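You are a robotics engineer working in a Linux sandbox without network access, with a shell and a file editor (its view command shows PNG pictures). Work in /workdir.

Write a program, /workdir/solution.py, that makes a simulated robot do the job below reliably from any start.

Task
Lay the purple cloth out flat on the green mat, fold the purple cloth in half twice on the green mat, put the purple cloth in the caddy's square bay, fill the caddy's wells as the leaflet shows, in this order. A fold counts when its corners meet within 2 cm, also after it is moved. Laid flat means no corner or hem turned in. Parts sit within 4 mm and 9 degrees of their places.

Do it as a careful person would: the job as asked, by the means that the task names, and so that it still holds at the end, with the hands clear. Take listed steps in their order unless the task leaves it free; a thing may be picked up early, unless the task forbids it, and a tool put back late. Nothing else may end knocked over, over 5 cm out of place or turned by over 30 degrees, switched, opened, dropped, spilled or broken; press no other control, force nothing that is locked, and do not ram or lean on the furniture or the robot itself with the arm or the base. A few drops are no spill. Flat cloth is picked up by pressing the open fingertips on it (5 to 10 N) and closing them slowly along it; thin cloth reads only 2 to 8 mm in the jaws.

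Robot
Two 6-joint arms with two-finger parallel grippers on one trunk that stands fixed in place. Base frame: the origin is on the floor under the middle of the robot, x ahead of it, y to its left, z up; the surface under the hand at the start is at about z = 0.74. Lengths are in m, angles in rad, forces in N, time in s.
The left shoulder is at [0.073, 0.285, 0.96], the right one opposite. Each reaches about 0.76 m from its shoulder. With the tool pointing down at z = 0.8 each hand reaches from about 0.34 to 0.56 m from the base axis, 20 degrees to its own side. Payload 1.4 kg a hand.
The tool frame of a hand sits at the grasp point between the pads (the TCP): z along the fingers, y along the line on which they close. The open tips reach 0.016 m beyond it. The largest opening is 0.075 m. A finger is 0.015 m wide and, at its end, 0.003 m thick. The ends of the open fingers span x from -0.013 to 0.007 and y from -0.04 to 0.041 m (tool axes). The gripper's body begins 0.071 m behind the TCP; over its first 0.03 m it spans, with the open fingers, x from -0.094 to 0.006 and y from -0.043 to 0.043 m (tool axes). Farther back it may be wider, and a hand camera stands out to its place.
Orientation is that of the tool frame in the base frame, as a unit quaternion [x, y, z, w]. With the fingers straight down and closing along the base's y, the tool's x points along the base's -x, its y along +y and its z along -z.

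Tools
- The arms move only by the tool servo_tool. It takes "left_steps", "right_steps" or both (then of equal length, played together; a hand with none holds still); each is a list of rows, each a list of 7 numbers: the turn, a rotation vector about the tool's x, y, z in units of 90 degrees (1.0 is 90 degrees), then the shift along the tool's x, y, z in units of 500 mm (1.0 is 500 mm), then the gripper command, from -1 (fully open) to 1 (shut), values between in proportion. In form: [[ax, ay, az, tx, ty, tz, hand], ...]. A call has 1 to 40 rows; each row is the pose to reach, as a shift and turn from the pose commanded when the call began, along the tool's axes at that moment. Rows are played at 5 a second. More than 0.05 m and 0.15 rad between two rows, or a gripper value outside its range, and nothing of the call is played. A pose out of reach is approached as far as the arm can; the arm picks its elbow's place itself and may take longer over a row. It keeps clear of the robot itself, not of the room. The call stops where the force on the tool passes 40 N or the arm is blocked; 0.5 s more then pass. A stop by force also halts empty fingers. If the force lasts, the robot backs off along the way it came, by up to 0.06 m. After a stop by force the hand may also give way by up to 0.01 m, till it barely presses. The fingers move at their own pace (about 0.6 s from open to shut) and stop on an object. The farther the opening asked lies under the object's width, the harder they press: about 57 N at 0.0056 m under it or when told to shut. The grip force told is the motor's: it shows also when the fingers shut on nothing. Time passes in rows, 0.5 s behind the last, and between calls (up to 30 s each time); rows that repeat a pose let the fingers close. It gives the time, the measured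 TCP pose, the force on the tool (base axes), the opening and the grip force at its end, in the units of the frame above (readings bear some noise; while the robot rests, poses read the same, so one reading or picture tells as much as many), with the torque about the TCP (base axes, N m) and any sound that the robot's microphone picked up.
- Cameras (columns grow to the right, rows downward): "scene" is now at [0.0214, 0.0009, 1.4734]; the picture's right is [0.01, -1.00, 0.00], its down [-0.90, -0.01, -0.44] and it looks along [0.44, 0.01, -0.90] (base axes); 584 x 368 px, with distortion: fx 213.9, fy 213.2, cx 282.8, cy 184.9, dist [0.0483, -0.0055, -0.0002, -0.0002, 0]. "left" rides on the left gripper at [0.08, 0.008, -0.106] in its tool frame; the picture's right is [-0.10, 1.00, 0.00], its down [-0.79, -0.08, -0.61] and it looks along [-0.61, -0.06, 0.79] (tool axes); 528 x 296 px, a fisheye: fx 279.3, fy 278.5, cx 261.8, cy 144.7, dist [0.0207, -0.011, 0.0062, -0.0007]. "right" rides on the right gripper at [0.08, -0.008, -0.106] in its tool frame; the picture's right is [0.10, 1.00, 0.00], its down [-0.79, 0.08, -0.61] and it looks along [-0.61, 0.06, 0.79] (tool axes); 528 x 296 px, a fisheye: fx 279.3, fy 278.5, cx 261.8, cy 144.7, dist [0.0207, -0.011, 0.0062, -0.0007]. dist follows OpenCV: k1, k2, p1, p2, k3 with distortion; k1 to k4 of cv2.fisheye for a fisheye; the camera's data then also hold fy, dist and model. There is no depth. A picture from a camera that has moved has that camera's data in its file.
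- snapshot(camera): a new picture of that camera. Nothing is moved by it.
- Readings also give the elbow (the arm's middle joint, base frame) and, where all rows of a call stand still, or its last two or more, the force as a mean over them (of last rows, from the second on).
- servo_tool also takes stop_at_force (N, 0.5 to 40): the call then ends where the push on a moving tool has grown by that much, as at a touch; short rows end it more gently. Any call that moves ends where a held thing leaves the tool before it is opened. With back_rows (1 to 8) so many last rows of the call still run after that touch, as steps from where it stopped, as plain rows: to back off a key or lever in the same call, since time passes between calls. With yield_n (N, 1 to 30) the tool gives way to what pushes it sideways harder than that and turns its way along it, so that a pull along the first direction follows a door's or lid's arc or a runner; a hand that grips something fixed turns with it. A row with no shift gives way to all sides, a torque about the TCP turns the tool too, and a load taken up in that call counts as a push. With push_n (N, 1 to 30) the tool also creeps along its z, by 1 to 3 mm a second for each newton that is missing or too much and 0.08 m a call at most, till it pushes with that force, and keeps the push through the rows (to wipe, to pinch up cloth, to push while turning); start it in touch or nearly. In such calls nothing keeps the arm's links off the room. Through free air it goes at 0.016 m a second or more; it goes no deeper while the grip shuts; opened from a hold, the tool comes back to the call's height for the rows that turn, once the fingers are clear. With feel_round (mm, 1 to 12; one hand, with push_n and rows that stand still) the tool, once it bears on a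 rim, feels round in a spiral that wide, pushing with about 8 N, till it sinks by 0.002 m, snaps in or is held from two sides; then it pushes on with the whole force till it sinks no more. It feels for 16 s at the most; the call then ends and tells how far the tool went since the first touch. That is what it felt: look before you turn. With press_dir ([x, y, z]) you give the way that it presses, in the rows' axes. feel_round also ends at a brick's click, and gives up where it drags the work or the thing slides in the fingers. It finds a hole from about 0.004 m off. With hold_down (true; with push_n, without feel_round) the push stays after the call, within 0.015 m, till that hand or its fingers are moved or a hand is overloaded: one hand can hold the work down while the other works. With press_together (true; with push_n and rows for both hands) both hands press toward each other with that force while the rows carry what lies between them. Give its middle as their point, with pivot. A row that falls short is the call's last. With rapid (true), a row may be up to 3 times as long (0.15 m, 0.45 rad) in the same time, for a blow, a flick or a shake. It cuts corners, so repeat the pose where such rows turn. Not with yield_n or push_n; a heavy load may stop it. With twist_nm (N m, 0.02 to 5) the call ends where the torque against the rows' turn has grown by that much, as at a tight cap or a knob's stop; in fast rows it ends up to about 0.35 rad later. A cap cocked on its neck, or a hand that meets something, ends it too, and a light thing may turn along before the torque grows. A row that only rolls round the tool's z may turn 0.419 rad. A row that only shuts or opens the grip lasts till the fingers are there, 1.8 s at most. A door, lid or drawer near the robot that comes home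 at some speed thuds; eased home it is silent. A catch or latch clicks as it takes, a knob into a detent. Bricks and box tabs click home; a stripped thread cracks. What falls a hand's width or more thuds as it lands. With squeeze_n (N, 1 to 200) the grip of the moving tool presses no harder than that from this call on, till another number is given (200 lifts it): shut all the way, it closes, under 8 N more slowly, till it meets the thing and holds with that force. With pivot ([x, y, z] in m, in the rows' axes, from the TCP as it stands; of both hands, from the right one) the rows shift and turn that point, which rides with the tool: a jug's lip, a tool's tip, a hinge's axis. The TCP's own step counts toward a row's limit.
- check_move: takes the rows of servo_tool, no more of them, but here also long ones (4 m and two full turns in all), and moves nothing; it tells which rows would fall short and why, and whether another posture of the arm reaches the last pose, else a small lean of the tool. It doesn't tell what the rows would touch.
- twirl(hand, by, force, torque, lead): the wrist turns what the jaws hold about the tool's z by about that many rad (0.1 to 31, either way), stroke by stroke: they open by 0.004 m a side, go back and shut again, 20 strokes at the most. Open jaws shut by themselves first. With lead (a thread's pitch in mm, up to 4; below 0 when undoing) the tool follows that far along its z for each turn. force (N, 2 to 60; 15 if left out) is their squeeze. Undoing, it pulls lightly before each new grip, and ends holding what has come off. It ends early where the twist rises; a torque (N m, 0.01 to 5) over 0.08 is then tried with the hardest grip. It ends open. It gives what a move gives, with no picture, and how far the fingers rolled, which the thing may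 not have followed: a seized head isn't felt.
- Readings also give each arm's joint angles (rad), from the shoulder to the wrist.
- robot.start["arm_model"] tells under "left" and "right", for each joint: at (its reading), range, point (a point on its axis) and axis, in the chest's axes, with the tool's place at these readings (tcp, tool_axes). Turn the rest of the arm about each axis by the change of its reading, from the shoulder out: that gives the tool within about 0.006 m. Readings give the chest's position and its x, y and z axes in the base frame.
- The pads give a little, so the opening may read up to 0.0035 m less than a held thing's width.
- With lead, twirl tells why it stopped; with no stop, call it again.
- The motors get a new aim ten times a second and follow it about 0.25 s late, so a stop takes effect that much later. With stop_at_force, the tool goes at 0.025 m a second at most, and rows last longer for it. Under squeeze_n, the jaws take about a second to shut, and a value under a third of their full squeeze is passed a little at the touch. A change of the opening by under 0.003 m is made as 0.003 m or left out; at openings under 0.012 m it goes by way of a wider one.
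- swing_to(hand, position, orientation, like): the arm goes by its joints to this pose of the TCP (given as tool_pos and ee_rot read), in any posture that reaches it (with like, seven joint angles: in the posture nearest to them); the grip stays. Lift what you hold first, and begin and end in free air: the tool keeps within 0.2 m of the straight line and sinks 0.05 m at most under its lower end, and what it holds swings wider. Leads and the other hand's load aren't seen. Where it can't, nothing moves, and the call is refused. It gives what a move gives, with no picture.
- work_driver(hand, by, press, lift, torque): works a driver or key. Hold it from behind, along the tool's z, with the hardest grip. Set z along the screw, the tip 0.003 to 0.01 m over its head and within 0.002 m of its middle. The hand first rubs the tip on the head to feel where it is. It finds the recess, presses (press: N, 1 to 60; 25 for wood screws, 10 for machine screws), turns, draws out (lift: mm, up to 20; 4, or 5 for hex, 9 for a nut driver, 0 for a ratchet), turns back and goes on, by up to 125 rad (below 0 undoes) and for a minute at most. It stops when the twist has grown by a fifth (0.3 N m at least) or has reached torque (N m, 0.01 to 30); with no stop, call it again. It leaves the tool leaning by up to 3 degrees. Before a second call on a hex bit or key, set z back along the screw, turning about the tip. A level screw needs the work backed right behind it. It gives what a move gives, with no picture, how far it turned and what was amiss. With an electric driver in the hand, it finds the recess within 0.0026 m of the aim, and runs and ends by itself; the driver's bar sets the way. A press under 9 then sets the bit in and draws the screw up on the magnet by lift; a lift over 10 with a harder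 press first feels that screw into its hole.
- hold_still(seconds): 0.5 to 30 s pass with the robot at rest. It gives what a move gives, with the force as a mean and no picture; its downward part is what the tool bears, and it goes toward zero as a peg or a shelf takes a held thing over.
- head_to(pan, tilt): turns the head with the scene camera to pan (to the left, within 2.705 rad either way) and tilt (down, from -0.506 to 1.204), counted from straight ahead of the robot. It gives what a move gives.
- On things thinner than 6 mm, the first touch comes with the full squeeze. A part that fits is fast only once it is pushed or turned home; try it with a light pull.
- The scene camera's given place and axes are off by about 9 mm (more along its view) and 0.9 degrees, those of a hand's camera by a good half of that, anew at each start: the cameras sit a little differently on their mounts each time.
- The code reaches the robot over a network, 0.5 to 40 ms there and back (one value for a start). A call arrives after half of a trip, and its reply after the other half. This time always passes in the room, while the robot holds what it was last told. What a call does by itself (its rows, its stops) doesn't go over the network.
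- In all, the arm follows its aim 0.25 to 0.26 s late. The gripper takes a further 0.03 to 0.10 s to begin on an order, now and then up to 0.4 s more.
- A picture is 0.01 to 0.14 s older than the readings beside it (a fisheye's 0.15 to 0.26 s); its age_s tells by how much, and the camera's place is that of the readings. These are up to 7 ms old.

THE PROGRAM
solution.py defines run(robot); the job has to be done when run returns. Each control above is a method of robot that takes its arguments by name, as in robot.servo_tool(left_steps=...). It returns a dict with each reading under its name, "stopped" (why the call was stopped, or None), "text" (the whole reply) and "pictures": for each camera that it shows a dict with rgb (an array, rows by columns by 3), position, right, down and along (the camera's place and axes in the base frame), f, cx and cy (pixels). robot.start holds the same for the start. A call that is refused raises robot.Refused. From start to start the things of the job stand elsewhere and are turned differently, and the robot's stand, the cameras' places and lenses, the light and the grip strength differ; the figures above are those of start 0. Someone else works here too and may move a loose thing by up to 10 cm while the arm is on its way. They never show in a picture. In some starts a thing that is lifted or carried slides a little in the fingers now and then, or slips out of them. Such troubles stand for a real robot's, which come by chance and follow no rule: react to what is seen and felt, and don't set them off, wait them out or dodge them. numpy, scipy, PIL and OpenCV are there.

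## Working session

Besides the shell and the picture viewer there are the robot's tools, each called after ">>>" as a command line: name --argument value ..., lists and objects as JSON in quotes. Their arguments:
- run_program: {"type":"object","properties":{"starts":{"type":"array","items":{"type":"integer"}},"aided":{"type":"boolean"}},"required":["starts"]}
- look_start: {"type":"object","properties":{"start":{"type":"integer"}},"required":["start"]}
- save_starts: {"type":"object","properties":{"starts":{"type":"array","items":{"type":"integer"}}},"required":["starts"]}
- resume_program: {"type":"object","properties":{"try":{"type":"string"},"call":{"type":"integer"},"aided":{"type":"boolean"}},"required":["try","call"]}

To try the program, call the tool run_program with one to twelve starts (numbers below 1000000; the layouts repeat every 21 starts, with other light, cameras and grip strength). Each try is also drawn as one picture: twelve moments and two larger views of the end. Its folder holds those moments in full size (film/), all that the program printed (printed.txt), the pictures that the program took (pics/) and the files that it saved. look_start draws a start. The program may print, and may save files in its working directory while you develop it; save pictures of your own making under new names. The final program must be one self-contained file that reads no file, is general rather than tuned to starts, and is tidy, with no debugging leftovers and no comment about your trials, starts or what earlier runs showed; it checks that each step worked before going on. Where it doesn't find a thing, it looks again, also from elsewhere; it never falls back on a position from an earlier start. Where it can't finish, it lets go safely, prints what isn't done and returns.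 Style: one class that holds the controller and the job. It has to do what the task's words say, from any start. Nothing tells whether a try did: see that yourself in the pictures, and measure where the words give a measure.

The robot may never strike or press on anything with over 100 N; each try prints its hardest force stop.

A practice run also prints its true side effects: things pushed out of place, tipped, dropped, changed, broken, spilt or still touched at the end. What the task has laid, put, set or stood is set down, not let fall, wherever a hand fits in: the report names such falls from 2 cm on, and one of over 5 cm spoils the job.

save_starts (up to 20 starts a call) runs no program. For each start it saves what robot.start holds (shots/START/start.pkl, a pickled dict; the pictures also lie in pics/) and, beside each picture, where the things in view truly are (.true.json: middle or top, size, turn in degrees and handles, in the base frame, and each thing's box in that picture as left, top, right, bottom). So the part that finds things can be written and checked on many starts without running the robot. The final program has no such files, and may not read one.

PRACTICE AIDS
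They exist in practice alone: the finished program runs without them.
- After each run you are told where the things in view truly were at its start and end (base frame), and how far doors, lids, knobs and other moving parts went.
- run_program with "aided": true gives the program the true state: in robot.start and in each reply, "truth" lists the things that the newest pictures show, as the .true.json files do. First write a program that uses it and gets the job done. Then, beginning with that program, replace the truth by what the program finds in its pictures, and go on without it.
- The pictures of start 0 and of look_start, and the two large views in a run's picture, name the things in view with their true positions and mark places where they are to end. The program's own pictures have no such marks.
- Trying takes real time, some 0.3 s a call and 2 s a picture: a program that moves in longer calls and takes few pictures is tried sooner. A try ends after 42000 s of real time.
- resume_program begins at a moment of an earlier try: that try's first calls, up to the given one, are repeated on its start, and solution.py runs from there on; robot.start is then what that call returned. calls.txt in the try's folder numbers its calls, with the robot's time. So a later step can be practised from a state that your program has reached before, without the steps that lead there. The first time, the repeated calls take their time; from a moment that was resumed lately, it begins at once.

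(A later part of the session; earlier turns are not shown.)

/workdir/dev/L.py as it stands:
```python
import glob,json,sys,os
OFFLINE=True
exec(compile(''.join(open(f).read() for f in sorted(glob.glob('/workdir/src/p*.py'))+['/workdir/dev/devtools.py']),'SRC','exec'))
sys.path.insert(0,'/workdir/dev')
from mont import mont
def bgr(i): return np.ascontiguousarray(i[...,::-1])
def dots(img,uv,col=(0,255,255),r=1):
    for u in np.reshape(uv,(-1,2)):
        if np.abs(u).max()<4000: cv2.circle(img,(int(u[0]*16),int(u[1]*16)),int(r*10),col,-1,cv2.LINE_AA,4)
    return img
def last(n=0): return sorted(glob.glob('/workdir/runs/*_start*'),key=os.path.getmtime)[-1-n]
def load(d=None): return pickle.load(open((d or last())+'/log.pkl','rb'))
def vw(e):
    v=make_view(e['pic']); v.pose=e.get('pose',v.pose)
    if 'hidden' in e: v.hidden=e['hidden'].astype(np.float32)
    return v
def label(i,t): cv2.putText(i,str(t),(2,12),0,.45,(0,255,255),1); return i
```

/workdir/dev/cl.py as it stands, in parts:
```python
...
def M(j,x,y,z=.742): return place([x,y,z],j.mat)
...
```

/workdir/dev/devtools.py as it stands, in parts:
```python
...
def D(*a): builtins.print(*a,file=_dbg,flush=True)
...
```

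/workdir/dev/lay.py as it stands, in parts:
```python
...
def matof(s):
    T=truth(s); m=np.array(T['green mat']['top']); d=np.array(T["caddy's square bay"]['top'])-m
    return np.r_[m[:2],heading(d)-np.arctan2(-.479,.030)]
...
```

```bash
cd /workdir && cat dev/t102.py && cd dev && python3 t102.py 211 208,210,211 2>&1 | tail -20; cat e82.py; cat e60.py
```

```text
import glob,re,sys,numpy as np
from scipy.optimize import minimize
np.set_printoptions(precision=1,suppress=True)
def rd(r): return [open(d+'/dbg.txt').read() for d in sorted(glob.glob('/workdir/runs/%s_*'%r))]
S=np.array([m[0] for r in sys.argv[1].split(',') for t in rd(r) for m in [re.findall(r'^@\d+ A(\S+)/(\S+) B(\S+)/(\S+) D(\S+)/(\S+) M(\d+)',t,re.M)] if m],float); S=S[S[:,6]<40,:6].reshape(-1,3,2)
def M(P):
    P=np.concatenate([P,0*P[...,:1,:]],-2); return np.linalg.norm(P[...,:,None,:]-P[...,None,:,:],axis=-1).max((-1,-2))
print(len(S),S.mean(0).ravel(),S.std(0).ravel())
for r in sys.argv[2:]:
    I=np.array([np.array(m[-2:],float).sum(0) for q in r.split(',') for t in rd(q) for m in [re.findall(r'^[bt] (\S+)/(\S+) (\S+)/(\S+) (\S+)/(\S+)',t,re.M)] if len(m)>1]).reshape(-1,3,2)
    def f(b,soft=1.5):
        s=S+np.reshape(b,(3,2)); m=np.maximum(M(s)[:,None],M(s[:,None]+I[None])); return (1/(1+np.exp((20-m)/soft))).mean()
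    b=minimize(f,np.zeros(6)).x; print(r,len(I),I.mean(0).ravel(),I.std(0).ravel(),'fail now %.2f best %.2f'%(f(np.zeros(6),.1),f(b,.1)),b)
12 [2.2 4.9 0.4 7.7 5.8 0. ] [5.4 4.4 3.7 3.2 1.5 5.8]
208,210,211 36 [-6.3 -2.8 -0.6 -2.  -4.  -6.7] [4.9 5.2 1.9 3.5 5.3 5.2] fail now 0.33 best 0.08 [ 1.6 -1.1  1.  -4.8 -2.9  6.9]
def peer(j,h,c,az,slant,away):
    eye,lens=j.mount[h]; opts=[]
    for extra,sw,lean in product((0,.025,.05,.08),(0,.25,-.25,.5,-.5),np.arange(-.8,.71,.1)):
        sight=np.sin(slant)*towards(az)-np.cos(slant)*UP; b=bearing(h,c)
        ax=tool_axes(b,lean,wrap(az+sw-b)); off=np.arccos(ax@unit(lens@[0,-.1,1])@sight)
        if off<.35: opts.append((off+8*extra,[(c-(away+extra)*sight-ax@(eye-TIP),ax)]))
    return j.choose(h,[o for o in opts if o[1][0][0][2]>.8],FULL_OPENING,room=(.015,.015))[0][0]
def views(j,h,f,tag):
    j.snapshot('scene'); j.robot.pics.pop(); c=TT(j).mean(0)
    for i,(daz,slant) in enumerate(((0,.9),(0,.62),(0,.35))):
        try: pose=peer(j,h,c,f-np.pi/4+daz,slant,.21)
        except Trouble: D('nov%d'%i); continue
        if np.linalg.norm(j.pose(h)[0]-pose[0])>.15 or stride(j.pose(h),pose,1,.6)>1: j.hover({h:pose},FULL_OPENING,0)
        else: j.follow({h:[(at_height(pose[0],max(pose[0][2],.85)),pose[1]),pose] if i==0 else [pose]},openings={h:FULL_OPENING},adapt=True)
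        keep(j,j.look(h),'XU%s%d'%(tag,i))
def align(j,h,f,tag): views(j,h,f,tag+'0'); j.park(h)
hook('stow',before=lambda j,s: align(j,'left',cloth_box(s,j.mat[2])[0][2],'m'),after=lambda j,r,s: j.pt[0]=='r' and align(j,'right',j.caddy[2],'b'))
hook('plan_towing',after=lambda j,r,h,*a: setattr(j,'pt',h[0]+'%.1f'%r[0][1][2,0]))
hook('stow',after=lambda j,r,*a: D(j.pt))
_g=Packer.grip
def g2(j,o,*a,**k):
    r=_g(j,o,*a,**k); n=traceback.extract_stack()[-2].name
    if n in('scoop_corner','nip_corner') and 0 in o.values(): D(n[0]+'%.1f'%(1e3*j.width(list(o)[0])))
    return r
Packer.grip=g2
hook('bite',after=lambda j,r,g,*a,**k: D('w'+'/'.join('%.1f'%(1e3*j.width(h)) for h in g)))
def experiment(j):
    if j.reply['t']>1:
        V=nextv(); globals().update(V.get('G',{})); back(j,*V['at']); j.folds=V.get('folds',j.folds); lf=j.lay_flat; j.lay_flat=lambda: (setattr(j,'lay_flat',lf),j.survey_cloth())[1]
    else: begin(j)
    j.pack_cloth(); D("C"+ii(local(TT(j)[2],j.caddy)[:2]-BAY_MIDDLE),j.robot.truth["purple cloth"]["top_z"])
    if FULL: D('PARTS'); mark(j,'parts'); j.fill_wells(); j.survey_cloth()
```

```bash
cd /workdir/dev && python3 - <<'E'
s=open('t102.py').read()
s=s.replace("s=S+np.reshape(b,(3,2));","s=S+np.array([[b[0]+b[2],b[3]-b[4]],[b[1],b[4]],[b[2],b[3]]]);").replace("np.zeros(6)","np.zeros(5)").replace("),b)","),'Ax Bx aside span shift',b)")
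open('t102.py','w').write(s)
E
python3 t102.py 211 208,210,211; python3 t102.py 208 208,210,211;  python3 t102.py 210 208,210,211
```

```text
12 [2.2 4.9 0.4 7.7 5.8 0. ] [5.4 4.4 3.7 3.2 1.5 5.8]
208,210,211 36 [-6.3 -2.8 -0.6 -2.  -4.  -6.7] [4.9 5.2 1.9 3.5 5.3 5.2] fail now 0.33 best 0.18 Ax Bx aside span shift [ 3.2 -3.1 -4.2  6.6  2.6]
12 [ 2.  14.8  1.7 10.5  3.4 13.8] [3.7 2.5 2.9 3.8 4.2 7.5]
208,210,211 36 [-6.3 -2.8 -0.6 -2.  -4.  -6.7] [4.9 5.2 1.9 3.5 5.3 5.2] fail now 0.39 best 0.13 Ax Bx aside span shift [ 1.6 -2.7 -0.1 -8.5 -1.6]
12 [ 6.4 11.2  2.4  7.1  4.   4.9] [3.1 4.1 2.9 4.  3.1 9. ]
208,210,211 36 [-6.3 -2.8 -0.6 -2.  -4.  -6.7] [4.9 5.2 1.9 3.5 5.3 5.2] fail now 0.36 best 0.20 Ax Bx aside span shift [-1.3 -4.1 -1.5 -1.5  1.6]
```

```bash
cd /workdir/dev && ls -tr e*.py | tr '\n' ' '; echo; grep -l "def stow\|Packer.stow\s*=" *.py | tr '\n' ' '; ls -tr *.md *.txt ../src/* 2>/dev/null; ls -d old* bak* 2>/dev/null
```

```text
e1.py e2.py em.py e3.py e4.py e5.py e6.py e7.py e8.py e9.py e11.py e10.py e12.py e13.py e14.py e15.py e16.py e20.py e21.py e22.py e23.py e24.py e26.py e27.py e28.py e29.py e30.py e31.py e33.py e34.py e35.py e25.py e36.py e32.py e40.py e41.py e42.py e43.py ed.py e48.py e44.py e47.py e49.py e45.py e50.py e51.py e52.py e53.py e54.py e55.py e56.py e46.py e58.py e57.py e59.py e61.py e62.py e63.py e64.py e60.py e66.py e67.py e65.py e68.py e69.py e70.py e71.py e73.py e74.py e72.py e75.py e76.py e80.py e81.py e82.py e83.py e84.py 
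e62.py e76.py run.txt
old_p4_cloth.txt
p4_with_tugs.py.txt
../src/p1_geo.py
../src/p3_ctl.py
../src/p3z_world.py
../src/p5_parts.py
../src/p6_job.py
../src/tail.py
../src/p2_vis.py
variant.txt
count.txt
../src/p4_cloth.py
../src/p0_head.py
old_p4_cloth.txt
```

```bash
cd /workdir/dev && cat e62.py; echo ------; cat e76.py; echo -----; head -c 500 e63.py e64.py e66.py e67.py e68.py e69.py
```

```text
def disp(j,tag,absolute=False):
    j.scene(); T=local(TT(j),j.mat); d=(T-j.T0)[:,:2]; d=d if absolute else d-d[2]
    D(tag,*[n+'%d/%d'%tuple(np.round(1e3*v)) for n,v in zip('ABCD',d) if absolute or n!='C'])
def stow2(self,shape,V):
    stack, size, _ = cloth_box(shape, self.mat[2]); hand='right'
    edge = place([0, -size[1] / 2, STACK_Z], stack)
    self.swing({hand: self.viewpoint(hand, edge, 0.28)}, {hand: FULL_OPENING})
    seen = cloth_box(cloth_near(self.look(hand), at_height(stack, STACK_Z), 0.15), stack[2])[2]
    edge, closing = seen[0] + (0.5 + STOW_ASIDE / 0.15) * (seen[3] - seen[0]), heading(seen[3] - seen[0]) + np.pi / 2
    pose, route = self.plan_towing(hand, edge, closing)
    if 'under' in V:
        axes=pose[1]; o=V.get('open',.045); way=towards(closing); y=axes[:,1]*np.sign(axes[:,1]@way)
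        low=at_height(edge,MAT_Z+.005*abs(axes[2,0])+.002)
        p=(low-.012*way+o/2*y,axes)
        self.hover({hand:p},o); self.touch_down({hand:p},V.get('force',4.),.018)
        point,ax,_=forward(hand,self.command[hand]); n=6; push=(.012+V['under'])*way
        self.play({hand:[inverse(hand,(point+push*(i+1)/n,ax))[0] for i in range(n)]})
        disp(self,'under',True); self.look(hand)
        sh=np.r_[np.linspace(0,1,7),1]
        self.play({hand:[inverse(hand,(point+push-s*(o/2-.004)*y*[V.get('back',1),V.get('back',1),.7],ax))[0] for s in sh]},{hand:o*(1-sh)},squeeze_n=20)
        self.grip({hand:0.},squeeze_n=200); pinned=self.pose(hand)[0]
    else:
        self.hover({hand: pose}, FULL_OPENING)
        pinned = self.bite({hand: pose}, closing, STACK_BITE,V.get('lead',.012))[hand]
    disp(self,'w%.1f'%(1e3*self.width(hand)),True); self.look(hand)
    self.carry({hand: [(at_height(pinned, 0.765), pose[1])] + route}, 0.015)
    self.settle({hand: route[-1][0]}, 0.003, 1)
    disp(self,'towed'); self.look(hand)
    self.slip_out(hand)
def experiment(j):
    V=nextv(); back(j,*V['at']); globals().update({k:v for k,v in V.items() if k.isupper()})
    s=j.survey_cloth(); j.T0=local(TT(j),j.mat); stow2(j,s,V); j.survey_cloth(); disp(j,'END'); bayshot(j)
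------
BASE=((.15,.90),(.115,.86),(.06,.825),(.02,.79),(0,.768)); DRAG=((.19,.90),(.14,.86),(.075,.825),(.03,.79),(0,.768))
VAR=[dict(n='basic',p=BASE,t=(0,0,0,0,0)),dict(n='tilt',p=BASE,t=(.3,.4,.5,.6,.6)),dict(n='drag',p=DRAG,t=(0,0,0,0,0)),dict(n='deep',p=BASE,t=(.2,.3,.3,.3,.3),d=.04)]
R=[]
def TS(j): j.snapshot('scene'); j.robot.pics.pop(); return TT(j)
def hang(j,V,stack):
    h='right'; edge=place([0,-.078,STACK_Z],stack); j.rise(h); j.swing({h:j.viewpoint(h,edge,.28)},{h:FULL_OPENING})
    stack,_,seen=cloth_box(cloth_near(j.look(h),at_height(stack,STACK_Z),.15),stack[2]); edge,cl=(seen[0]+seen[3])/2,heading(seen[3]-seen[0])+np.pi/2; d=V.get('d',STACK_BITE)
    j.hover({h:j.plan_towing(h,edge,cl,d)[0]},FULL_OPENING); pose,_=j.plan_towing(h,edge_near(j.look(h),edge,cl),cl,d); T=[TS(j)]
    pin=j.bite({h:pose},cl,d,.018)[h]; T.append(TS(j)); w=j.width(h)
    if not hasattr(j,'p0'): j.p0=pin
    P=lambda o,y,z,t=0,c=cl:(at_height(o+y*towards(c),z-(d-STACK_BITE)*(z>.8)),about_z(c-cl)@turn(t*towards(cl-np.pi/2))@pose[1]); c0=j.mat[2]+np.pi/2
    j.carry({h:[P(pin,*s) for s in((0,.765),(.03,.82),(.08,.87))]+[P(j.p0,V['p'][0][0],.93,0,c0)]},.015); j.reply=j.robot.hold_still(seconds=.5); v=j.snapshot('scene'); T.append(TT(j)); q=j.pose(h); im=j.snapshot(h).rgb
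    j.carry({h:[P(j.p0,*s,t,c0) for s,t in zip(V['p'],V['t'])]},.012); T.append(TS(j)); j.slip_out(h,STOW_OPENING); T.append(TS(j))
    R.append(dict(V=V,T=T,f=[cl-np.pi/2]*2+[j.mat[2]]*3,w=w,q=q,im=im,top=j.robot.truth['purple cloth']['top_z'],box=mine(j,j.robot.truth['purple cloth']['corners']))); pickle.dump(R,open('hang.pkl','wb'))
    return np.r_[(j.p0+.055*towards(c0))[:2],j.mat[2]]
def stow(j,shape):
    stack=cloth_box(shape,j.mat[2])[0]; k=int(j.mat[0]*1e4)
    for n in range(NT): stack=hang(j,VAR[(k+n)%len(VAR)],stack)
    raise KeyError('done')
Packer.stow=stow; NT=8
-----
==> e63.py <==
import json
def experiment(j):
    global CORNER_BITE
    begin(j); s=j.lay_flat(); rng=np.random.default_rng(int(1e6*j.mat[0])); out=[]; bite=j.bite
    for k,depth in enumerate(rng.permutation([.014,.018,.022,.026,.032,.018,.022])):
        CORNER_BITE=float(depth); lead=float(rng.choice([.004,.012])); rel=int(rng.integers(3)); j.bite=lambda g,c,d: bite(g,c,d,lead)
        T0=TT(j)
        try: hold,fr=j.take_near_hem(s)
        except Trouble as e: D(e); break
        f=towards(fr[2]); P={h:j
==> e64.py <==
def fold2(j,shape,V):
    hand='left'; edge,start,ends,flipped=j.bite_strip(hand,shape)
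    strip=hem_frame(ends); end=np.r_[ends['left'][:2],strip[2]]
    first,span=local(start,end),.0035-2*local(start,strip)[1]
    def R(st): return [(place(first+[-.003*s+sum(x),s*span,h],end),jaw_axes(end[2]+np.pi/2,t,0,flipped)) for s,h,t,*x in st]
    def log(t):
        v=keep(j,j.look(hand),'L'+t); T=local(TT(j),end); tip=local(j.pose(hand)[0],end)
        D(t,'A'+ii(T[0]-tip),'D'+ii(T[3]-tip),'T'+ii(tip
==> e66.py <==
def experiment(j):
    V=nextv(); back(j,*V['at']); j.folds=2; s=j.survey_cloth(); h=V['h']; f=j.caddy[2] if h=='right' else j.mat[2]
    for x,y,z,dx,dy in V['S']:
        step(j,''); p=at_height(TT(j)[1]+about_z(f)@[x,y,0],z); pose=j.reach(h,p,jaw_axes(f+np.pi/2,0,0,better_flipped(h,(p,f+np.pi/2))),.15)
        j.hover({h:pose},V.get('o',0),.03); j.touch_down({h:pose},0,.018); F=j.reply[h+'_force'][2]; q=j.pose(h)[0]
        j.follow({h:[(p+about_z(f)@[dx,dy,0],pose[1])]},.006,adapt=True); kee
==> e67.py <==
def _so(j,h,o):
    if o==STOW_OPENING:
        step(j,'t'); p,R=j.pose(h); C=lambda: D('C'+ii(local(TT(j)[2],j.caddy)-[*BAY_MIDDLE,.745])); C()
        for d in (.02,.035,.05):
            g=p+d*towards(j.caddy[2]+np.pi/2)-.008*UP; j.follow({h:[(g,R)]},.006); j.settle({h:g},.003,1); step(j,'p'); C(); keep(j,j.look(h),'Lp')
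hook('slip_out',before=_so)
hook('stow',after=lambda j,*a: bayshot(j))

==> e68.py <==
_c=Packer.carry
def c2(j,routes,step=.02):
    if traceback.extract_stack()[-2].name!='stow': return _c(j,routes,step)
    (h,R),=routes.items(); bay=np.r_[place(at_height(BAY_MIDDLE,0),j.caddy)[:2],j.caddy[2]]
    j.snapshot('scene'); T9=TT(j)-TT(j)[2]
    for ch in [[0]]+np.array_split(np.arange(1,len(R)),7):
        _c(j,{h:[R[i] for i in ch]},step)
        if 'watch' in VAR:
            try: j.swing({'left':j.viewpoint('left',TT(j).mean(0)*.6+.4*j.pose(h)[0],.25,0,.86,.9)})
            excep
==> e69.py <==
_c=Packer.carry
STEP,HI=.015,0
def c2(j,routes,step=.02):
    if traceback.extract_stack()[-2].name!='stow': return _c(j,routes,step)
    (h,R),=routes.items(); bay=np.r_[place(at_height(BAY_MIDDLE,0),j.caddy)[:2],j.caddy[2]]
    _c(j,{h:[(t+HI*np.interp(local(t,bay)[1],(-.054,-.025,.02,.11,.24),(0,.55,1,1,0))*UP,a) for t,a in R]},STEP)
Packer.carry=c2
```

```bash
cd /workdir && cat src/p3_ctl.py
```

```text
class Packer:
    """Controls the two arms and does the job with them."""

    def __init__(self, robot):
        self.robot = robot
        self.reply = robot.start
        self.command = {hand: self.joints(hand) for hand in SIDE}
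        self.adrift = set(SIDE)
        self.opening = {hand: FULL_OPENING for hand in SIDE}
        self.errors = {hand: np.zeros(len(ARM_SPREAD)) for hand in SIDE}
        self.mount = {hand: camera_on_tool(hand, np.zeros(6)) for hand in SIDE}
        self.sightings = {hand: [] for hand in SIDE}
        self.scene_change = np.zeros(6)
        self.pan = self.gaze = None
        self.mat = self.sheet = None
        self.caddy = None
        self.folds = 0
        self.poses, self.held = {}, {}
        self.seated, self.lost = [], {}

    # ---- Moving the arms ---------------------------------------------------------------
    def read_pose(self, hand):
        return (np.array(self.reply[hand + "_tool_pos"], float),
                Rotation.from_quat(self.reply[hand + "_ee_rot"]).as_matrix())

    def joints(self, hand):
        return inverse(hand, self.read_pose(hand))[0]

    def pose(self, hand):
        """The true place of the fingertips and the tool's true axes, as far as they are known."""
        point, axes = true_pose(hand, self.joints(hand), self.errors[hand])
        return point + axes @ TIP, axes

    def width(self, hand):
        return self.reply[hand + "_gripper_width"]

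    def solve(self, hand, pose):
        """The joint readings at which the fingertips are truly at `pose`, and the reach left over."""
        goal = reading = pose[0] - pose[1] @ TIP, pose[1]
        for _ in range(3):
            q = inverse(hand, reading)[0]
            read, true = forward(hand, q), true_pose(hand, q, self.errors[hand])
            reading = goal[0] + read[0] - true[0], read[1] @ true[1].T @ goal[1]
        return inverse(hand, reading)

    def reach(self, hand, tip, axes, spare=0.08, give=0.0):
        """The pose with the fingertips at `tip` that the arm can take with the least change of `axes`.

        Where no axes will do, the tips may fall short by up to `give`.
        """
        q = self.solve(hand, (tip, axes))[0]
        read, true = forward(hand, q), true_pose(hand, q, self.errors[hand])
        across, stretch = towards(bearing(hand, tip) - np.pi / 2), unit(np.cross(axes[:, 2], tip - arm_base(hand)))
        for lean, hinge in product(np.arange(0, 1.5, 0.02), (stretch, -across, across, towards(np.pi / 2))):
            trial = turn(lean * hinge) @ axes
            for _ in range(2):
                q, margin = inverse(hand, (tip - trial @ TIP + read[0] - true[0], read[1] @ true[1].T @ trial))
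                trial = trial @ about_z(SIDE[hand] * (q[5] - np.clip(q[5], -MOST_ROLL, MOST_ROLL)))
            if margin > spare - 0.05 and self.solve(hand, (tip, trial))[1] > spare:
                return tip, trial
        if give > 0:
            return self.reach(hand, tip + 0.006 * unit(arm_base(hand) + [0.3, 0, 0] - tip), axes, spare, give - 0.006)
        raise Trouble(f"the {hand} hand cannot reach {np.round(tip, 2).tolist()}")

    def choose(self, hand, options, opening, moved=(), room=(-1, 0.004)):
        """The cheapest of these options (cost, poses, ...) whose poses the arm reaches with room for fingers and hand."""
        for option in sorted(options, key=lambda option: option[0]):
            if all(inverse(hand, (pose[0] - pose[1] @ TIP, pose[1]))[1] > -0.2 and self.solve(hand, pose)[1] > 0.1
                   and np.greater(self.clearance(pose, opening, moved), room).all() for pose in option[1]):
                return option[1:]
        raise Trouble(f"the {hand} hand has no pose with enough room")

    def play(self, commands, openings=None, **options):
        """Plays equally long lists of joint commands. Tells whether they ran to their end."""
        count = len(next(iter(commands.values())))
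        table = {hand: np.c_[np.r_[[self.command[hand]], rows],
                             np.r_[self.opening[hand],
                                   np.broadcast_to((openings or {}).get(hand, self.opening[hand]), count)]]
                 for hand, rows in commands.items()}

        def rows_at(hand, times):
            rows = np.array([np.interp(times, np.arange(count + 1), column) for column in table[hand].T]).T
            return rows, [forward(hand, row)[:2] for row in rows]

        times = np.arange(count + 1.0)
        for limits in ((0.047, 0.142), (0.049, 0.147), (0.049, 0.147)):
            sizes = np.max([[stride(a, b, *limits) for a, b in zip(poses, poses[1:])]
                            for _, poses in (rows_at(hand, times) for hand in table)], 0)
            times = np.concatenate([[0]] + [np.linspace(a, b, int(size) + 2)[1:] for a, b, size in zip(times, times[1:], sizes)])
        for chunk in np.array_split(times[1:], (len(times) + 38) // 40):
            steps = {}
            for hand in table:
                (point, axes, _), (rows, poses) = forward(hand, self.command[hand]), rows_at(hand, chunk)
                steps[hand + "_steps"] = [np.r_[turn_of(axes.T @ pose[1]) / (np.pi / 2), axes.T @ (pose[0] - point) / 0.5,
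                                                np.clip(1 - 2 * row[6] / FULL_OPENING, -1, 1)].tolist() for row, pose in zip(rows, poses)]
                self.command[hand], self.opening[hand] = rows[-1, :6], rows[-1, 6]
            self.reply = self.robot.servo_tool(**steps, **options)
            cut_short = self.reply["stopped"] or any("out of reach" in key for key in self.reply)
            if cut_short or "push_n" in options:
                self.command.update({hand: self.joints(hand) for hand in commands})
                self.adrift |= set(commands)
            if cut_short:
                return False
        return True

    def drive(self, paths, openings=None, rest=0, **options):
        """Takes the joints along their paths, leading each by as much as its friction holds it back."""
        commands = {}
        for hand, path in paths.items():
            last = self.joints(hand)
            lead, commands[hand] = self.command[hand] - last, []
            limits = np.clip(lead, -1.7 * JOINT_LAG, -JOINT_LAG), np.clip(lead, JOINT_LAG, 1.7 * JOINT_LAG)
            for q in list(path) + [path[-1]] * rest:
                lead, last = np.clip(lead + 3 * (q - last), *limits), q
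                commands[hand].append(q + lead)
        return self.play(commands, openings, **options)

    def follow(self, routes, step=0.03, openings=None, rest=0, adapt=False, **options):
        """Moves the fingertips in straight lines, the hands passing their n-th poses together.

        With `adapt` the hands lean and roll away from the given axes where their reach calls for it.
        """
        paths, last = {hand: [] for hand in routes}, {hand: self.pose(hand) for hand in routes}
        for stage in zip(*routes.values()):
            goals = dict(zip(routes, stage))
            count = 1 + int(max(stride(last[hand], goals[hand], step, min(0.12, 6 * step)) for hand in goals))
            for hand, goal in goals.items():
                poses = [between(last[hand], goal, (i + 1) / count) for i in range(count)]
                paths[hand] += [self.solve(hand, self.reach(hand, *pose, give=0.03) if adapt else pose)[0]
                                for pose in poses]
            last = goals
        return self.drive(paths, openings, rest, **options)

    def swing(self, goals, openings=None, rest=0):
        """Moves the hands through free air, each joint turning evenly."""
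        ends = {hand: (self.joints(hand), self.solve(hand, goal)[0]) for hand, goal in goals.items()}
        count = 1
        for hand in goals:
            poses = [forward(hand, q)[:2] for q in np.linspace(*ends[hand], 9)]
            count = max(count, 1 + int(8 * max(stride(a, b, 0.045, 0.135) for a, b in zip(poses, poses[1:]))))
        return self.drive({hand: np.linspace(*ends[hand], count + 1)[1:] for hand in goals}, openings, rest)

    def settle(self, goals, tolerance=0.0015, tries=3):
        """Works off what the joints' friction leaves between the fingertips and their goal points."""
        for _ in range(tries):
            commands = {}
            for hand, goal in goals.items():
                miss, (point, axes), q = goal - self.pose(hand)[0], self.read_pose(hand), self.joints(hand)
                if np.linalg.norm(miss) > tolerance:
                    change = inverse(hand, (point + miss, axes))[0] - q
                    slack = np.maximum(JOINT_LAG - np.sign(change) * (self.command[hand] - q), 0)
                    commands[hand] = [self.command[hand] + change + 0.8 * slack * np.clip(change / 0.002, -1, 1)]
            if not commands or not self.play(commands):
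                return

    def press(self, hands, force=7.0):
        """Lowers fingertips that are about to touch till they bear on what lies under them."""
        heights = {hand: np.inf for hand in hands}
        for _ in range(8):
            commands = {}
            for hand, before in heights.items():
                heights[hand], push = self.pose(hand)[0][2], self.reply[hand + "_force"][2]
                if push < force or (push < 2 * force and before - heights[hand] > 0.0012):
                    point, axes, _ = forward(hand, self.command[hand])
                    depth = np.clip(0.0015 * (force - push), 0.003, 0.008)
                    commands[hand] = [inverse(hand, (point - depth * UP, axes))[0]]
            if not commands or not self.play(commands):
                return

    def grip(self, openings, rows=1, **options):
        widths = {hand: np.linspace(self.opening[hand], end, rows + 1)[1:] for hand, end in openings.items()}
        return (self.play({hand: [self.command[hand]] * rows for hand in openings}, widths, **options)
                or self.play({hand: [self.command[hand]] for hand in openings}, openings, **options))

    def rise(self, *hands, z=0.9):
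        """Lifts the hands clear, and there pins down any command that a stop has left unknown."""
        poses = {hand: self.pose(hand) for hand in hands}
        routes = {hand: [(at_height(tip, z), axes)] for hand, (tip, axes) in poses.items() if tip[2] < z - 0.01}
        if routes:
            self.follow(routes, 0.03, adapt=True)
        for hand in sorted(self.adrift & set(hands)):
            q = self.joints(hand)
            with suppress(self.robot.Refused):
                self.reply = self.robot.swing_to(
                    hand=hand, position=list(self.reply[hand + "_tool_pos"]),
                    orientation=list(self.reply[hand + "_ee_rot"]), like=list(self.reply[hand + "_joint angles"]))
                self.command[hand] = q
                self.adrift.remove(hand)

    def park(self, *hands):
        """Takes the hands out of the scene camera's sight."""
        hands = hands or tuple(SIDE)
        self.rise(*hands)
        self.swing({hand: (arm_base(hand) + [0.02, 0.23 * SIDE[hand], 0.015], tool_axes(1.48 * SIDE[hand], 0.1))
                    for hand in hands}, {hand: FULL_OPENING for hand in hands})

    # ---- Looking -----------------------------------------------------------------------
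    def snapshot(self, camera):
        view = make_view(self.robot.snapshot(camera=camera)["pictures"][camera])
        if camera in SIDE:
            read_axes = view.pose[1] @ camera_on_tool(camera, np.zeros(6))[1].T
            view.joints, view.opening = inverse(camera, (self.read_pose(camera)[0], read_axes))[0], self.width(camera)
        return view

    def landmarks(self, eye, things):
        edges = mat_edges(self.mat) if "mat" in things else []
        if "caddy" in things and np.linalg.norm(eye[:2] - self.caddy[:2]) < 0.42:
            edges += caddy_edges(self.caddy, eye, self.seated)
        return edges

    def turn_head(self, pan):
        if pan != self.pan:
            self.robot.head_to(pan=float(pan), tilt=1.0)
            self.reply, self.pan = self.robot.hold_still(seconds=0.5), pan

    def scene(self, aside=0.0):
        """A picture from the head, registered on the mat."""
        self.turn_head(self.gaze + aside)
        view = self.snapshot("scene")
        given = view.pose

        def pose_for(change):
            return compose(given, nudged((np.zeros(3), np.eye(3)), self.scene_change + change))

        change, _, count = fit_edges(view, pose_for, lambda eye: mat_edges(self.mat),
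                                     np.array([0.002] * 3 + [0.004] * 3), (4, 2.5))
        view.pose = pose_for(change if count > 30 else np.zeros(6))
        return view

    def look(self, hand, things=("mat", "caddy")):
        """A picture from a resting hand, registered on the edges of these things."""
        self.reply = self.robot.hold_still(seconds=0.5)
        view = self.snapshot(hand)
        self.register(hand, view, things)
        return view

    def register(self, hand, view, things, coarse=False):
        """Finds the hand's true pose from its picture, and learns the arm's errors from it."""
        mount = self.mount[hand]
        tool, fingers = true_pose(hand, view.joints, self.errors[hand]), hand_mask(view, mount, view.opening)
        view.pose = compose(tool, mount)
        view.hidden = np.max([fingers] + [part_mask(view, part, compose(tool, (foot + TIP, axes))) for part, (foot, axes) in self.held.items()]
                             + [part_mask(view, part, pose) / 2 for part, pose in self.poses.items() if part not in self.held], 0)
        spread, reaches, rings = np.array([0.003] * 3 + [0.007] * 3), (7, 4, 2.5), 1 if "mat" in things else 2
        if coarse:
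            spread, reaches, rings = np.array([0.015] * 3 + [0.05] * 3), (45, 30, 18, 10, 6, 3, 2.5), 0
        change, weight, view.support = search_edges(view, lambda change: compose(nudged(tool, change), mount),
                                                    lambda eye: self.landmarks(eye, things), spread, reaches, rings)
        view.tool, view.hidden = nudged(tool, change), fingers
        view.pose = compose(view.tool, mount)
        if view.support >= 25:
            certainty = np.linalg.inv(4 * np.linalg.inv(weight + np.diag(spread ** -2.0) / 50)
                                      + np.diag([0.0008] * 3 + [0.002] * 3) ** 2)
            self.sightings[hand].append((view.joints, view.tool, np.linalg.cholesky(certainty).T))
            self.fit_arm(hand)

    def fit_arm(self, hand):
        """Fits the arm's errors to its sightings, most closely in postures like the last one."""
        errors, last = self.errors[hand], self.sightings[hand][-1][0]
        for _ in range(3):
            slopes, misses = [np.diag(1 / ARM_SPREAD)], [-errors / ARM_SPREAD]
            for q, seen, weight in self.sightings[hand][-40:]:
                pose, slope = true_pose(hand, q, errors, slopes=True)
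                miss = weight @ np.r_[seen[0] - pose[0], turn_of(seen[1] @ pose[1].T)]
                trust = 1 / np.sqrt(1 + miss @ miss / 12) / np.hypot(1, np.linalg.norm(q - last) / 0.3)
                slopes.append(trust * weight @ slope)
                misses.append(trust * miss)
            errors = errors + np.linalg.lstsq(np.concatenate(slopes), np.concatenate(misses), rcond=None)[0]
        self.errors[hand] = errors

    def viewpoint(self, hand, target, away=0.3, roll=0.0, lowest=0.865, slant=0.0):
        """A reachable pose from which the hand's camera sees `target` just clear of the fingertips."""
        facing, (eye, lens) = bearing(hand, target), self.mount[hand]
        sight, options = unit(lens @ [0, -0.27, 1]), []
        for swivel, lean in product((0, 0.5, -0.5, 1, -1), np.arange(-0.7, 0.75, 0.05)):
            axes = tool_axes(facing, lean, roll + swivel)
            cost = abs(np.arccos(-(axes @ sight)[2]) - slant) + abs(swivel)
            options += [(cost + 3 * extra, (target - axes @ (eye + (away + extra) * sight - TIP), axes))
                        for extra in np.arange(0, 0.2, 0.02)]
        for _, pose in sorted(options, key=lambda option: option[0]):
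            if pose[0][2] >= lowest and distance(hand, pose[0]) > 0.15 and inverse(hand, (pose[0] - pose[1] @ TIP, pose[1]))[1] > 0.25:
                return pose
        raise Trouble(f"the {hand} hand cannot look at {np.round(target, 2).tolist()}")

    def find_mat(self):
        """Turns the head till the mat is found, then centres it between mat and caddy."""
        for pan in (0.0, 0.6, -0.6):
            self.turn_head(pan)
            view = self.snapshot("scene")
            steps = np.arange(-1.0, 1.0, 0.004)
            points = grid((0, 0, 0), steps[steps > 0.05], steps, MAT_Z)
            green = cv2.morphologyEx((sample(view.green, project(view, points)) > 0.5).astype(np.uint8),
                                     cv2.MORPH_OPEN, np.ones((5, 5), np.uint8))
            count, labels, stats, _ = cv2.connectedComponentsWithStats(green)
            if count < 2 or stats[1:, 4].max() * 0.004 ** 2 < 0.08:
                continue
            patch = points[labels == 1 + stats[1:, 4].argmax()]
            yaw = wrap(np.radians(cv2.minAreaRect(patch[:, :2].astype(np.float32))[2]), np.pi / 2)
            square = local(patch, (0, 0, yaw))
            middle = place([square[:, 0].max() - MAT_HALF, square[:, 1].min() + MAT_HALF, 0], (0, 0, yaw))
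            self.mat = np.r_[middle[:2], yaw]
            self.gaze = heading(place([0, -0.2, TABLE_Z], self.mat))
            self.turn_head(self.gaze)
            view = self.snapshot("scene")
            given, frame = view.pose, self.mat

            def pose_for(change):
                eye, axes = compose(given, nudged((np.zeros(3), np.eye(3)), change))
                moved = frame + change[6:]
                return place(local(eye, moved), frame), about_z(-change[8]) @ axes

            change, _, count = fit_edges(view, pose_for, lambda eye: mat_edges(frame),
                                         np.array([0.007] * 3 + [0.01] * 3 + [0.05, 0.05, 0.1]), (12, 7, 4, 2.5))
            if count > 60:
                self.mat, self.scene_change = frame + change[6:], change[:6]
                return
        raise Trouble("the green mat is not to be seen")

    def calibrate(self, hand):
        """Learns how the camera sits on the hand and how the arm errs, from views of the mat."""
        corner = place([-0.08, -0.1 if hand == "left" else -0.22, MAT_Z], self.mat)
        shots = [(corner, 0.36, 0.0, 0.6), (corner, 0.36, 1.0, 0.6), (corner, 0.36, -1.0, 0.6),
                 (place([0.18, -0.2, MAT_Z], self.mat), 0.3, 0.0, 0.8),
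                 (place([0.16, 0.16 if hand == "left" else -0.2, MAT_Z], self.mat), 0.3, 0.5 * SIDE[hand], 0.5),
                 (place([-0.15, -0.2, MAT_Z], self.mat), 0.3, -0.4, 0.3)]
        views = []
        for target, away, roll, slant in shots:
            with suppress(Trouble):
                pose = self.viewpoint(hand, target, away, roll, 0.885, slant)
                self.swing({hand: pose}, {hand: 0.0 if len(views) % 2 else FULL_OPENING}, rest=2)
                views.append(self.snapshot(hand))
        shift, spread = np.zeros(6), np.array([0.004] * 3 + [0.006] * 3)
        for reach in (22, 12, 6, 3, 2):
            matches = [(view, *match_edges(view, finger_edges(view.opening), reach, camera_on_tool(hand, shift)))
                       for view in views]

            def misfit(trial):
                mount = camera_on_tool(hand, trial)
                return np.concatenate([((project(view, points, mount) - pixels) * normals).sum(1) * 4 / reach
                                       for view, points, pixels, normals in matches] + [trial / spread])

            shift = least_squares(misfit, shift, loss="soft_l1", x_scale=spread).x
        self.mount[hand] = camera_on_tool(hand, shift)
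        for coarse in (True, True, False):
            self.sightings[hand] = []
            for view in views:
                self.register(hand, view, ("mat",), coarse)
        if len(self.sightings[hand]) < 3:
            raise Trouble(f"the {hand} hand's camera does not find the mat")
```

```bash
cd /workdir && python3 - <<'E'
import sys; sys.path.insert(0,'dev')
from ed import *
E
sed -n 1,30p dev/ed.py; python3 - <<'E'
import glob,re,numpy as np
np.set_printoptions(precision=1,suppress=True,linewidth=200)
R=[]
for r in (208,210,211):
  for d in sorted(glob.glob('/workdir/runs/%s_*'%r)):
    t=open(d+'/dbg.txt').read()
    m=re.findall(r'^@\d+ A(\S+)/(\S+) B(\S+)/(\S+) D(\S+)/(\S+) M(\d+)',t,re.M)
    i=re.findall(r'^[bt] (\S+)/(\S+) (\S+)/(\S+) (\S+)/(\S+)',t,re.M)
    l=re.findall(r'^r(-?\d\.\d)$',t,re.M)
    if len(i)>1: R.append([int(d.split('start')[1])%21,r,10*float(l[-1]),*map(float,m[0]),*map(float,i[-2]),*map(float,i[-1]),float(m[-1][6])])
R=np.array(R); R=R[np.argsort(R[:,0],kind='stable')]
for x in R: print('L%2d %d l%2d | mat'%tuple(x[:3]),' '.join('%3d/%3d'%tuple(v) for v in x[3:9].reshape(3,2)),'M%2d | b'%x[9],' '.join('%3d/%3d'%tuple(v) for v in x[10:16].reshape(3,2)),'| t',' '.join('%3d/%3d'%tuple(v) for v in x[16:22].reshape(3,2)),'M%d'%x[22])
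print(R[:,10:22].mean(0),R[:,10:22].std(0))
E
```

```text
import glob
def sub(*pairs):
    for a,b in zip(pairs[::2],pairs[1::2]):
        hit=[f for f in glob.glob('/workdir/src/*.py') if a in open(f).read()]
        if not hit: print('MISSING:',a[:70])
        for f in hit: s=open(f).read(); open(f,'w').write(s.replace(a,b))
def cut(a,z,b):
    hit=[f for f in glob.glob('/workdir/src/*.py') if a in open(f).read()]
    assert len(hit)==1,(a,hit); s=open(hit[0]).read(); i=s.index(a); k=s.index(z,i+1) if z else len(s)
    open(hit[0],'w').write(s[:i]+b+s[k:])
import re
def swap(name,new):
    for p in glob.glob('/workdir/src/*.py'):
        s=open(p).read(); m=re.search(r'^    def %s\(.*?(?=\n    def |\n    @|\n    # ----|\Z)'%name,s,re.S|re.M)
        if m: open(p,'w').write(s[:m.start()]+new+s[m.end()+(0 if new else 1):]); return
    print('MISSING',name)
L 0 208 l-3 | mat  -3/ 15   5/ 10   2/ 14 M15 | b   0/ -1   0/  0  -1/ -2 | t  -5/ -1  -4/  2  -2/ -1 M17
L 1 208 l-1 | mat   6/ 12   0/  4   3/  1 M13 | b  -1/  0   0/  0  -1/ -2 | t  -5/ -1  -1/ -1  -3/ -2 M14
L 1 211 l-2 | mat  -2/  7   1/  5   6/ -1 M11 | b  -1/ -1   0/  0  -3/ -2 | t  -3/ -2  -1/ -3  -1/ -5 M15
L 2 210 l-3 | mat   8/ 12   1/  2   7/ -4 M16 | b  -2/ -1   0/  0  -2/ -3 | t  -6/  2  -2/ -1   4/ -3 M26
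L 2 211 l-3 | mat   6/ 13  -4/  6   4/ -3 M16 | b  -1/ -1   0/ -1  -2/ -1 | t  -2/  0   0/ -2  -1/  2 M15
L 3 210 l-6 | mat   2/  8   7/  7   1/  2 M10 | b  -1/ -1   0/  1  -3/ -4 | t  -7/  0  -3/ -4  -6/ -4 M15
L 4 208 l-6 | mat   0/ 13   3/ 10   7/  8 M13 | b  -1/  0   0/  1  -3/ -2 | t  -4/  4  -3/  3  -4/  2 M17
L 4 211 l-6 | mat  -5/ -2   0/ 12   4/  7 M15 | b  -3/ -2   1/  0  -8/ -6 | t  -8/  0   0/ -4  -9/ -4 M20
L 5 210 l-4 | mat   6/ 15   8/ 12   3/ 14 M16 | b   0/  0   1/  0   0/ -2 | t  -8/  3  -4/  3  -2/  1 M17
L 6 208 l-2 | mat   4/ 18  -2/  4   2/ 10 M18 | b  -2/  0   1/  1  -1/  0 | t  -6/ -2   0/ -1   2/ -3 M16
L 7 210 l-4 | mat   5/  7  -3/  4   3/ -5 M12 | b   0/  0   1/  0  -1/ -2 | t  -5/  0  -2/ -3   1/ -3 M17
L 8 208 l-5 | mat  -2/ 16   3/ 13  -4/ 23 M23 | b  -1/  0   0/  0  -2/  0 | t  -6/ -1  -2/  1   1/ -4 M20
L 8 210 l-5 | mat   4/ 18   0/ 13  -2/ 21 M21 | b  -3/  1   0/  2  -4/  1 | t  -6/  0   1/ -1   1/ -1 M22
L 8 211 l-5 | mat  13/ 10  -3/  8   9/  9 M16 | b  -1/  1   0/  1  -1/ -1 | t -12/-13   0/ -1 -10/-11 M10
L 9 210 l-5 | mat  13/ 15   0/  7   0/  5 M20 | b  -1/  0   1/ -1  -2/ -1 | t -13/  2  -2/ -1  -2/ -3 M17
L10 208 l-5 | mat   3/ 16  -3/ 10   8/ 19 M21 | b  -1/  0   0/  1  -2/  0 | t  -8/-10  -1/ -4  -8/ -8 M11
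L10 211 l-4 | mat   3/  4  -3/  8   7/  7 M10 | b  -1/ -1   0/  0  -4/ -6 | t  -5/ -4   1/  0  -1/ -5 M12
L11 208 l-5 | mat  -1/ 17   1/ 13   4/ 17 M17 | b   0/ -1   0/  0  -2/ -3 | t  -5/  1  -2/  0   2/ -2 M17
L11 211 l-5 | mat  -5/  3   2/ 13   5/  4 M13 | b  -1/ -1   0/  0  -2/ -3 | t  -6/ -1   1/  1  -4/ -3 M20
L12 208 l-2 | mat  11/ 15   3/ 14   9/ 16 M19 | b  -1/  0   0/  0  -2/ -3 | t  -3/  4   0/ -1   3/ -4 M20
L13 208 l-4 | mat   0/ 13   7/  9   5/ 13 M14 | b  -1/  0   0/  1  -4/ -4 | t  -2/ -2  -3/  0   2/ -1 M12
L13 211 l-4 | mat   2/  2   4/  8   6/  0 M 9 | b  -1/ -1   0/  0  -4/ -2 | t  -6/ -9  -3/ -9  -4/-12 M14
L14 208 l-5 | mat   4/ 19   2/ 16   1/ 26 M26 | b  -2/ -1   0/  0  -4/ -3 | t -12/-18   1/ -4 -11/-19 M18
L14 210 l-4 | mat  10/ 18   4/ 13   6/ 18 M21 | b  -1/  0   0/  0  -1/ -1 | t -11/ -5  -1/ -3 -12/-10 M14
L14 211 l-5 | mat   6/  7  10/ 13   7/  2 M16 | b  -2/ -1   0/  0  -2/ -3 | t  -7/ -9   0/ -3  -2/-11 M23
L15 210 l-6 | mat   5/  9   2/  3   5/  0 M10 | b   0/  1   0/  2  -5/ -3 | t  -7/  2  -1/  2   1/ -3 M17
L15 211 l-6 | mat   6/ 11   2/  5   5/ -7 M18 | b   0/ -1   0/ -1   0/  0 | t  -1/  1   0/ -6  -2/ -4 M21
L16 210 l-3 | mat   3/ 10   2/  8   5/  7 M10 | b  -1/ -1   0/  0  -2/ -2 | t  -7/ -7  -1/ -5  -1/ -8 M9
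L16 211 l-3 | mat  -5/  2  -1/  3   7/ -6 M14 | b   0/ -1   0/  0  -4/ -2 | t   3/  4   1/ -2   3/ -2 M17
L17 210 l-5 | mat   4/  8   2/  1   4/ -7 M15 | b  -3/  0   0/  0  -3/ -2 | t  -6/ -3  -2/ -2  -3/ -1 M15
L17 211 l-6 | mat   6/  1  -3/  5   4/-10 M17 | b   0/  0   0/  0  -1/ -2 | t  -2/-11   3/-10  -2/-17 M28
L18 208 l-3 | mat   2/ 12  -2/  8  -4/  1 M13 | b   0/  0   0/  0  -1/ -2 | t   1/  6   2/  4  10/  5 M17
L19 210 l-5 | mat  10/  8   3/  9  10/ 11 M15 | b  -5/ -2   0/  0  -3/ -6 | t -10/ -3  -3/ -4  -5/  1 M5
L20 208 l-5 | mat   0/ 11   3/ 15   8/ 18 M20 | b  -3/  0  -1/ -1  -5/ -1 | t  -6/ -6   0/ -5  -2/ -6 M13
L20 210 l-5 | mat   7/  6   3/  6   6/ -3 M 9 | b   0/  0   0/  0  -3/ -4 | t   7/ -3   5/ -7  10/ -2 M9
L20 211 l-5 | mat   1/  1   0/  6   5/ -2 M 9 | b   0/  0   0/  0  -2/ -1 | t   4/ -3  -1/ -8   3/ -9 M12
[-1.1 -0.4  0.1  0.2 -2.5 -2.2 -5.1 -2.4 -0.8 -2.2 -1.5 -4.4] [1.1 0.7 0.4 0.7 1.6 1.6 4.3 5.2 1.9 3.3 4.9 5. ]
```

```bash
cd /workdir/dev && cat lay.py | head -40; python3 - <<'E'
from lay import *
import re
np.set_printoptions(precision=2,suppress=True,linewidth=200)
R=[]
for r in range(196,212):
  Q=[]
  for d in sorted(glob.glob('/workdir/runs/%s_*'%r)):
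    try: t=open(d+'/dbg.txt').read()
    except Exception: continue
    m1=re.findall(r'^@\d+ A(\S+)/(\S+) B(\S+)/(\S+)$',t,re.M)
    m=re.findall(r'^@\d+ A(\S+)/(\S+) B(\S+)/(\S+) D(\S+)/(\S+) M(\d+)',t,re.M)
    if m and m1 and float(m[0][6])<35: Q.append([int(d.split('start')[1])%21,r,*map(float,m1[-1]),*map(float,m[0][:6])])
  if len(Q)>=8:
    Q=np.array(Q); builtins.print(r,len(Q),Q[:,2:].mean(0)); Q[:,2:]-=Q[:,2:].mean(0); R+=list(Q)
R=np.array(R)
for s in range(21):
    try: tm=matof(s)
    except Exception: tm=matof(s+21)
    q=R[R[:,0]==s]
    if len(q): builtins.print('L%2d n%d'%(s,len(q)),tm,' '.join('%3d/%3d'%tuple(v) for v in q[:,2:].mean(0).reshape(-1,2)),'| By',np.round(q[:,5]).astype(int),'Dy',np.round(q[:,11]).astype(int))
E
```

```text
from L import *
def truth(s):
    t=json.load(open(f'/workdir/shots/{s}/pics/000_scene.true.json'))
    return {x['name']:x for x in (t if isinstance(t,list) else t['things'])}
def matof(s):
    T=truth(s); m=np.array(T['green mat']['top']); d=np.array(T["caddy's square bay"]['top'])-m
    return np.r_[m[:2],heading(d)-np.arctan2(-.479,.030)]
if __name__=='__main__':
  for s in range(21):
    try: m=matof(s)
    except Exception as e: m=matof(s+21)
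    P=lambda x,y: place([x,y,0],m)
    print(s,np.round(m,2),'R: nr %.2f mr %.2f fr %.2f nl %.2f nm %.2f'%tuple(distance('right',P(*p)) for p in[(-.21,-.21),(-.06,-.21),(.09,-.21),(-.21,.09),(-.21,-.06)]),' L: nr %.2f fr %.2f nl %.2f fl %.2f bay %.2f'%tuple(distance('left',P(*p)) for p in[(-.21,-.21),(.09,-.21),(-.21,.09),(.09,.09),(.03,-.479)]),'Rbay %.2f'%distance('right',P(.03,-.479)), 'nl x %.2f'%P(-.21,.09)[0])
  for roll in (0,.8,1.57):
    o=[]
    for lean in np.arange(0,1.4,.2):
        R=tool_axes(0,lean,roll); r=max(x for x in np.arange(.2,.9,.005) if inverse('right',(np.array([.06+x,-.3,.745])-R@TIP,R))[1]>.05); o.append(round(r,3))
    print(roll,o)
202 10 [-2.4 12.6  1.5  8.  -0.9 10.5  3.8  7.5  1.8  5.4]
204 12 [ 0.67 12.58  2.5   8.08  1.58 10.08  2.25  6.33  2.58  1.83]
205 8 [-0.5  14.38  1.88  9.38  0.88 10.62  3.25  7.12  2.5   4.75]
206 12 [-1.08 14.58  1.58  8.67  0.58  9.33  3.33  6.5   4.42  4.5 ]
208 12 [-1.25 14.75  0.42  9.42  2.   14.75  1.67 10.5   3.42 13.83]
210 12 [ 3.5  11.67  0.58  6.25  6.42 11.17  2.42  7.08  4.    4.92]
211 12 [-1.83 12.67 -1.25  8.08  2.17  4.92  0.42  7.67  5.75  0.  ]
L 0 n4 [0.38 0.19 0.24]  -1/  0   2/  1  -2/ -2   1/ -2  -1/ -2 | By [ 3 -1  2  1] Dy [-6 -1 -4  0]
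L 1 n6 [0.44 0.09 0.11]  -1/ -2   0/ -3   1/ -3   0/ -3   0/ -6 | By [-1 -4  0 -4 -6 -3] Dy [ -6  -9  -7  -2 -13  -1]
L 2 n4 [0.55 0.3  0.01]   3/ -1  -2/ -4   3/  2  -2/ -3   0/ -2 | By [-1 -9 -4 -3] Dy [ 5 -2 -9 -3]
L 3 n3 [ 0.63  0.31 -0.12]   0/  0   2/  1   0/  0   1/  2  -1/  1 | By [1 4 0] Dy [ 9  0 -3]
L 4 n3 [ 0.6   0.34 -0.24]  -2/  1   2/  1  -6/ -3   1/  4   0/  2 | By [2 2 2] Dy [ 6 -6  7]
L 5 n2 [0.48 0.32 0.22]   0/  3   1/  3  -4/  2   4/  3   0/  4 | By [5 2] Dy [0 9]
L 6 n3 [ 0.47  0.08 -0.04]  -1/ -4  -4/ -3   0/  1  -4/ -3  -3/ -4 | By [-7  2 -5] Dy [-8 -1 -4]
L 7 n3 [0.44 0.38 0.23]  -1/  0  -1/  0  -1/  0  -3/  0   0/  0 | By [0 1 0] Dy [  2  10 -10]
L 8 n5 [ 0.49  0.39 -0.05]   5/  3   0/  2   2/  4   0/  3  -1/ 10 | By [3 5 1 6 0] Dy [ 3 13  9 16  9]
L 9 n3 [0.34 0.35 0.55]   3/ -1   0/ -1   6/  2   1/ -1  -3/ -4 | By [-1 -2 -1] Dy [-9 -6  0]
L10 n3 [ 0.55  0.36 -0.05]   4/  0  -2/ -1   1/  0  -4/  0   6/  6 | By [-1  0 -2] Dy [8 5 7]
L11 n3 [0.55 0.09 0.11]   0/  0   0/  2  -1/  1   0/  2   0/  3 | By [0 2 5] Dy [3 3 4]
L12 n3 [ 0.48  0.07 -0.02]  -1/  0   0/  0   3/  4   0/  1   0/  2 | By [ 0 -3  4] Dy [5 0 2]
L13 n6 [0.5  0.06 0.13]  -1/  0   0/  0  -1/ -3   1/ -1   1/ -3 | By [ 4 -2 -2 -3  0  0] Dy [ -6 -12 -10  10  -1   0]
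L14 n4 [0.56 0.34 0.02]   1/  2   2/  3   3/  4   2/  5   0/ 10 | By [3 4 6 3] Dy [13 12 13  2]
L15 n4 [ 0.61  0.34 -0.12]   0/ -2   0/ -2   0/  0   0/ -1   0/ -3 | By [-3 -2 -3 -2] Dy [ 1 -2 -5 -7]
L16 n6 [0.51 0.11 0.12]  -4/  0   0/  1  -4/ -1   2/  0   0/  0 | By [ 2  6  0  1  1 -2] Dy [16 -1 -3 -6  2 -6]
L17 n3 [ 0.57  0.38 -0.12]   0/  0  -1/ -1   0/ -2  -3/ -2   0/ -6 | By [-2 -4  1] Dy [  4 -12 -10]
L18 n3 [0.44 0.12 0.08]   0/  0  -1/  0   3/  0  -3/ -3   0/ -4 | By [-2  2  0] Dy [ -8   7 -13]
L19 n3 [0.35 0.33 0.61]   1/  2   3/  3  -2/  0   2/  3   3/  4 | By [5 5 1] Dy [7 0 6]
L20 n4 [0.51 0.1  0.19]   0/  0   0/  0   0/ -3   0/  0  -1/ -4 | By [-6  2 -1  2] Dy [-11   4  -8  -2]
```

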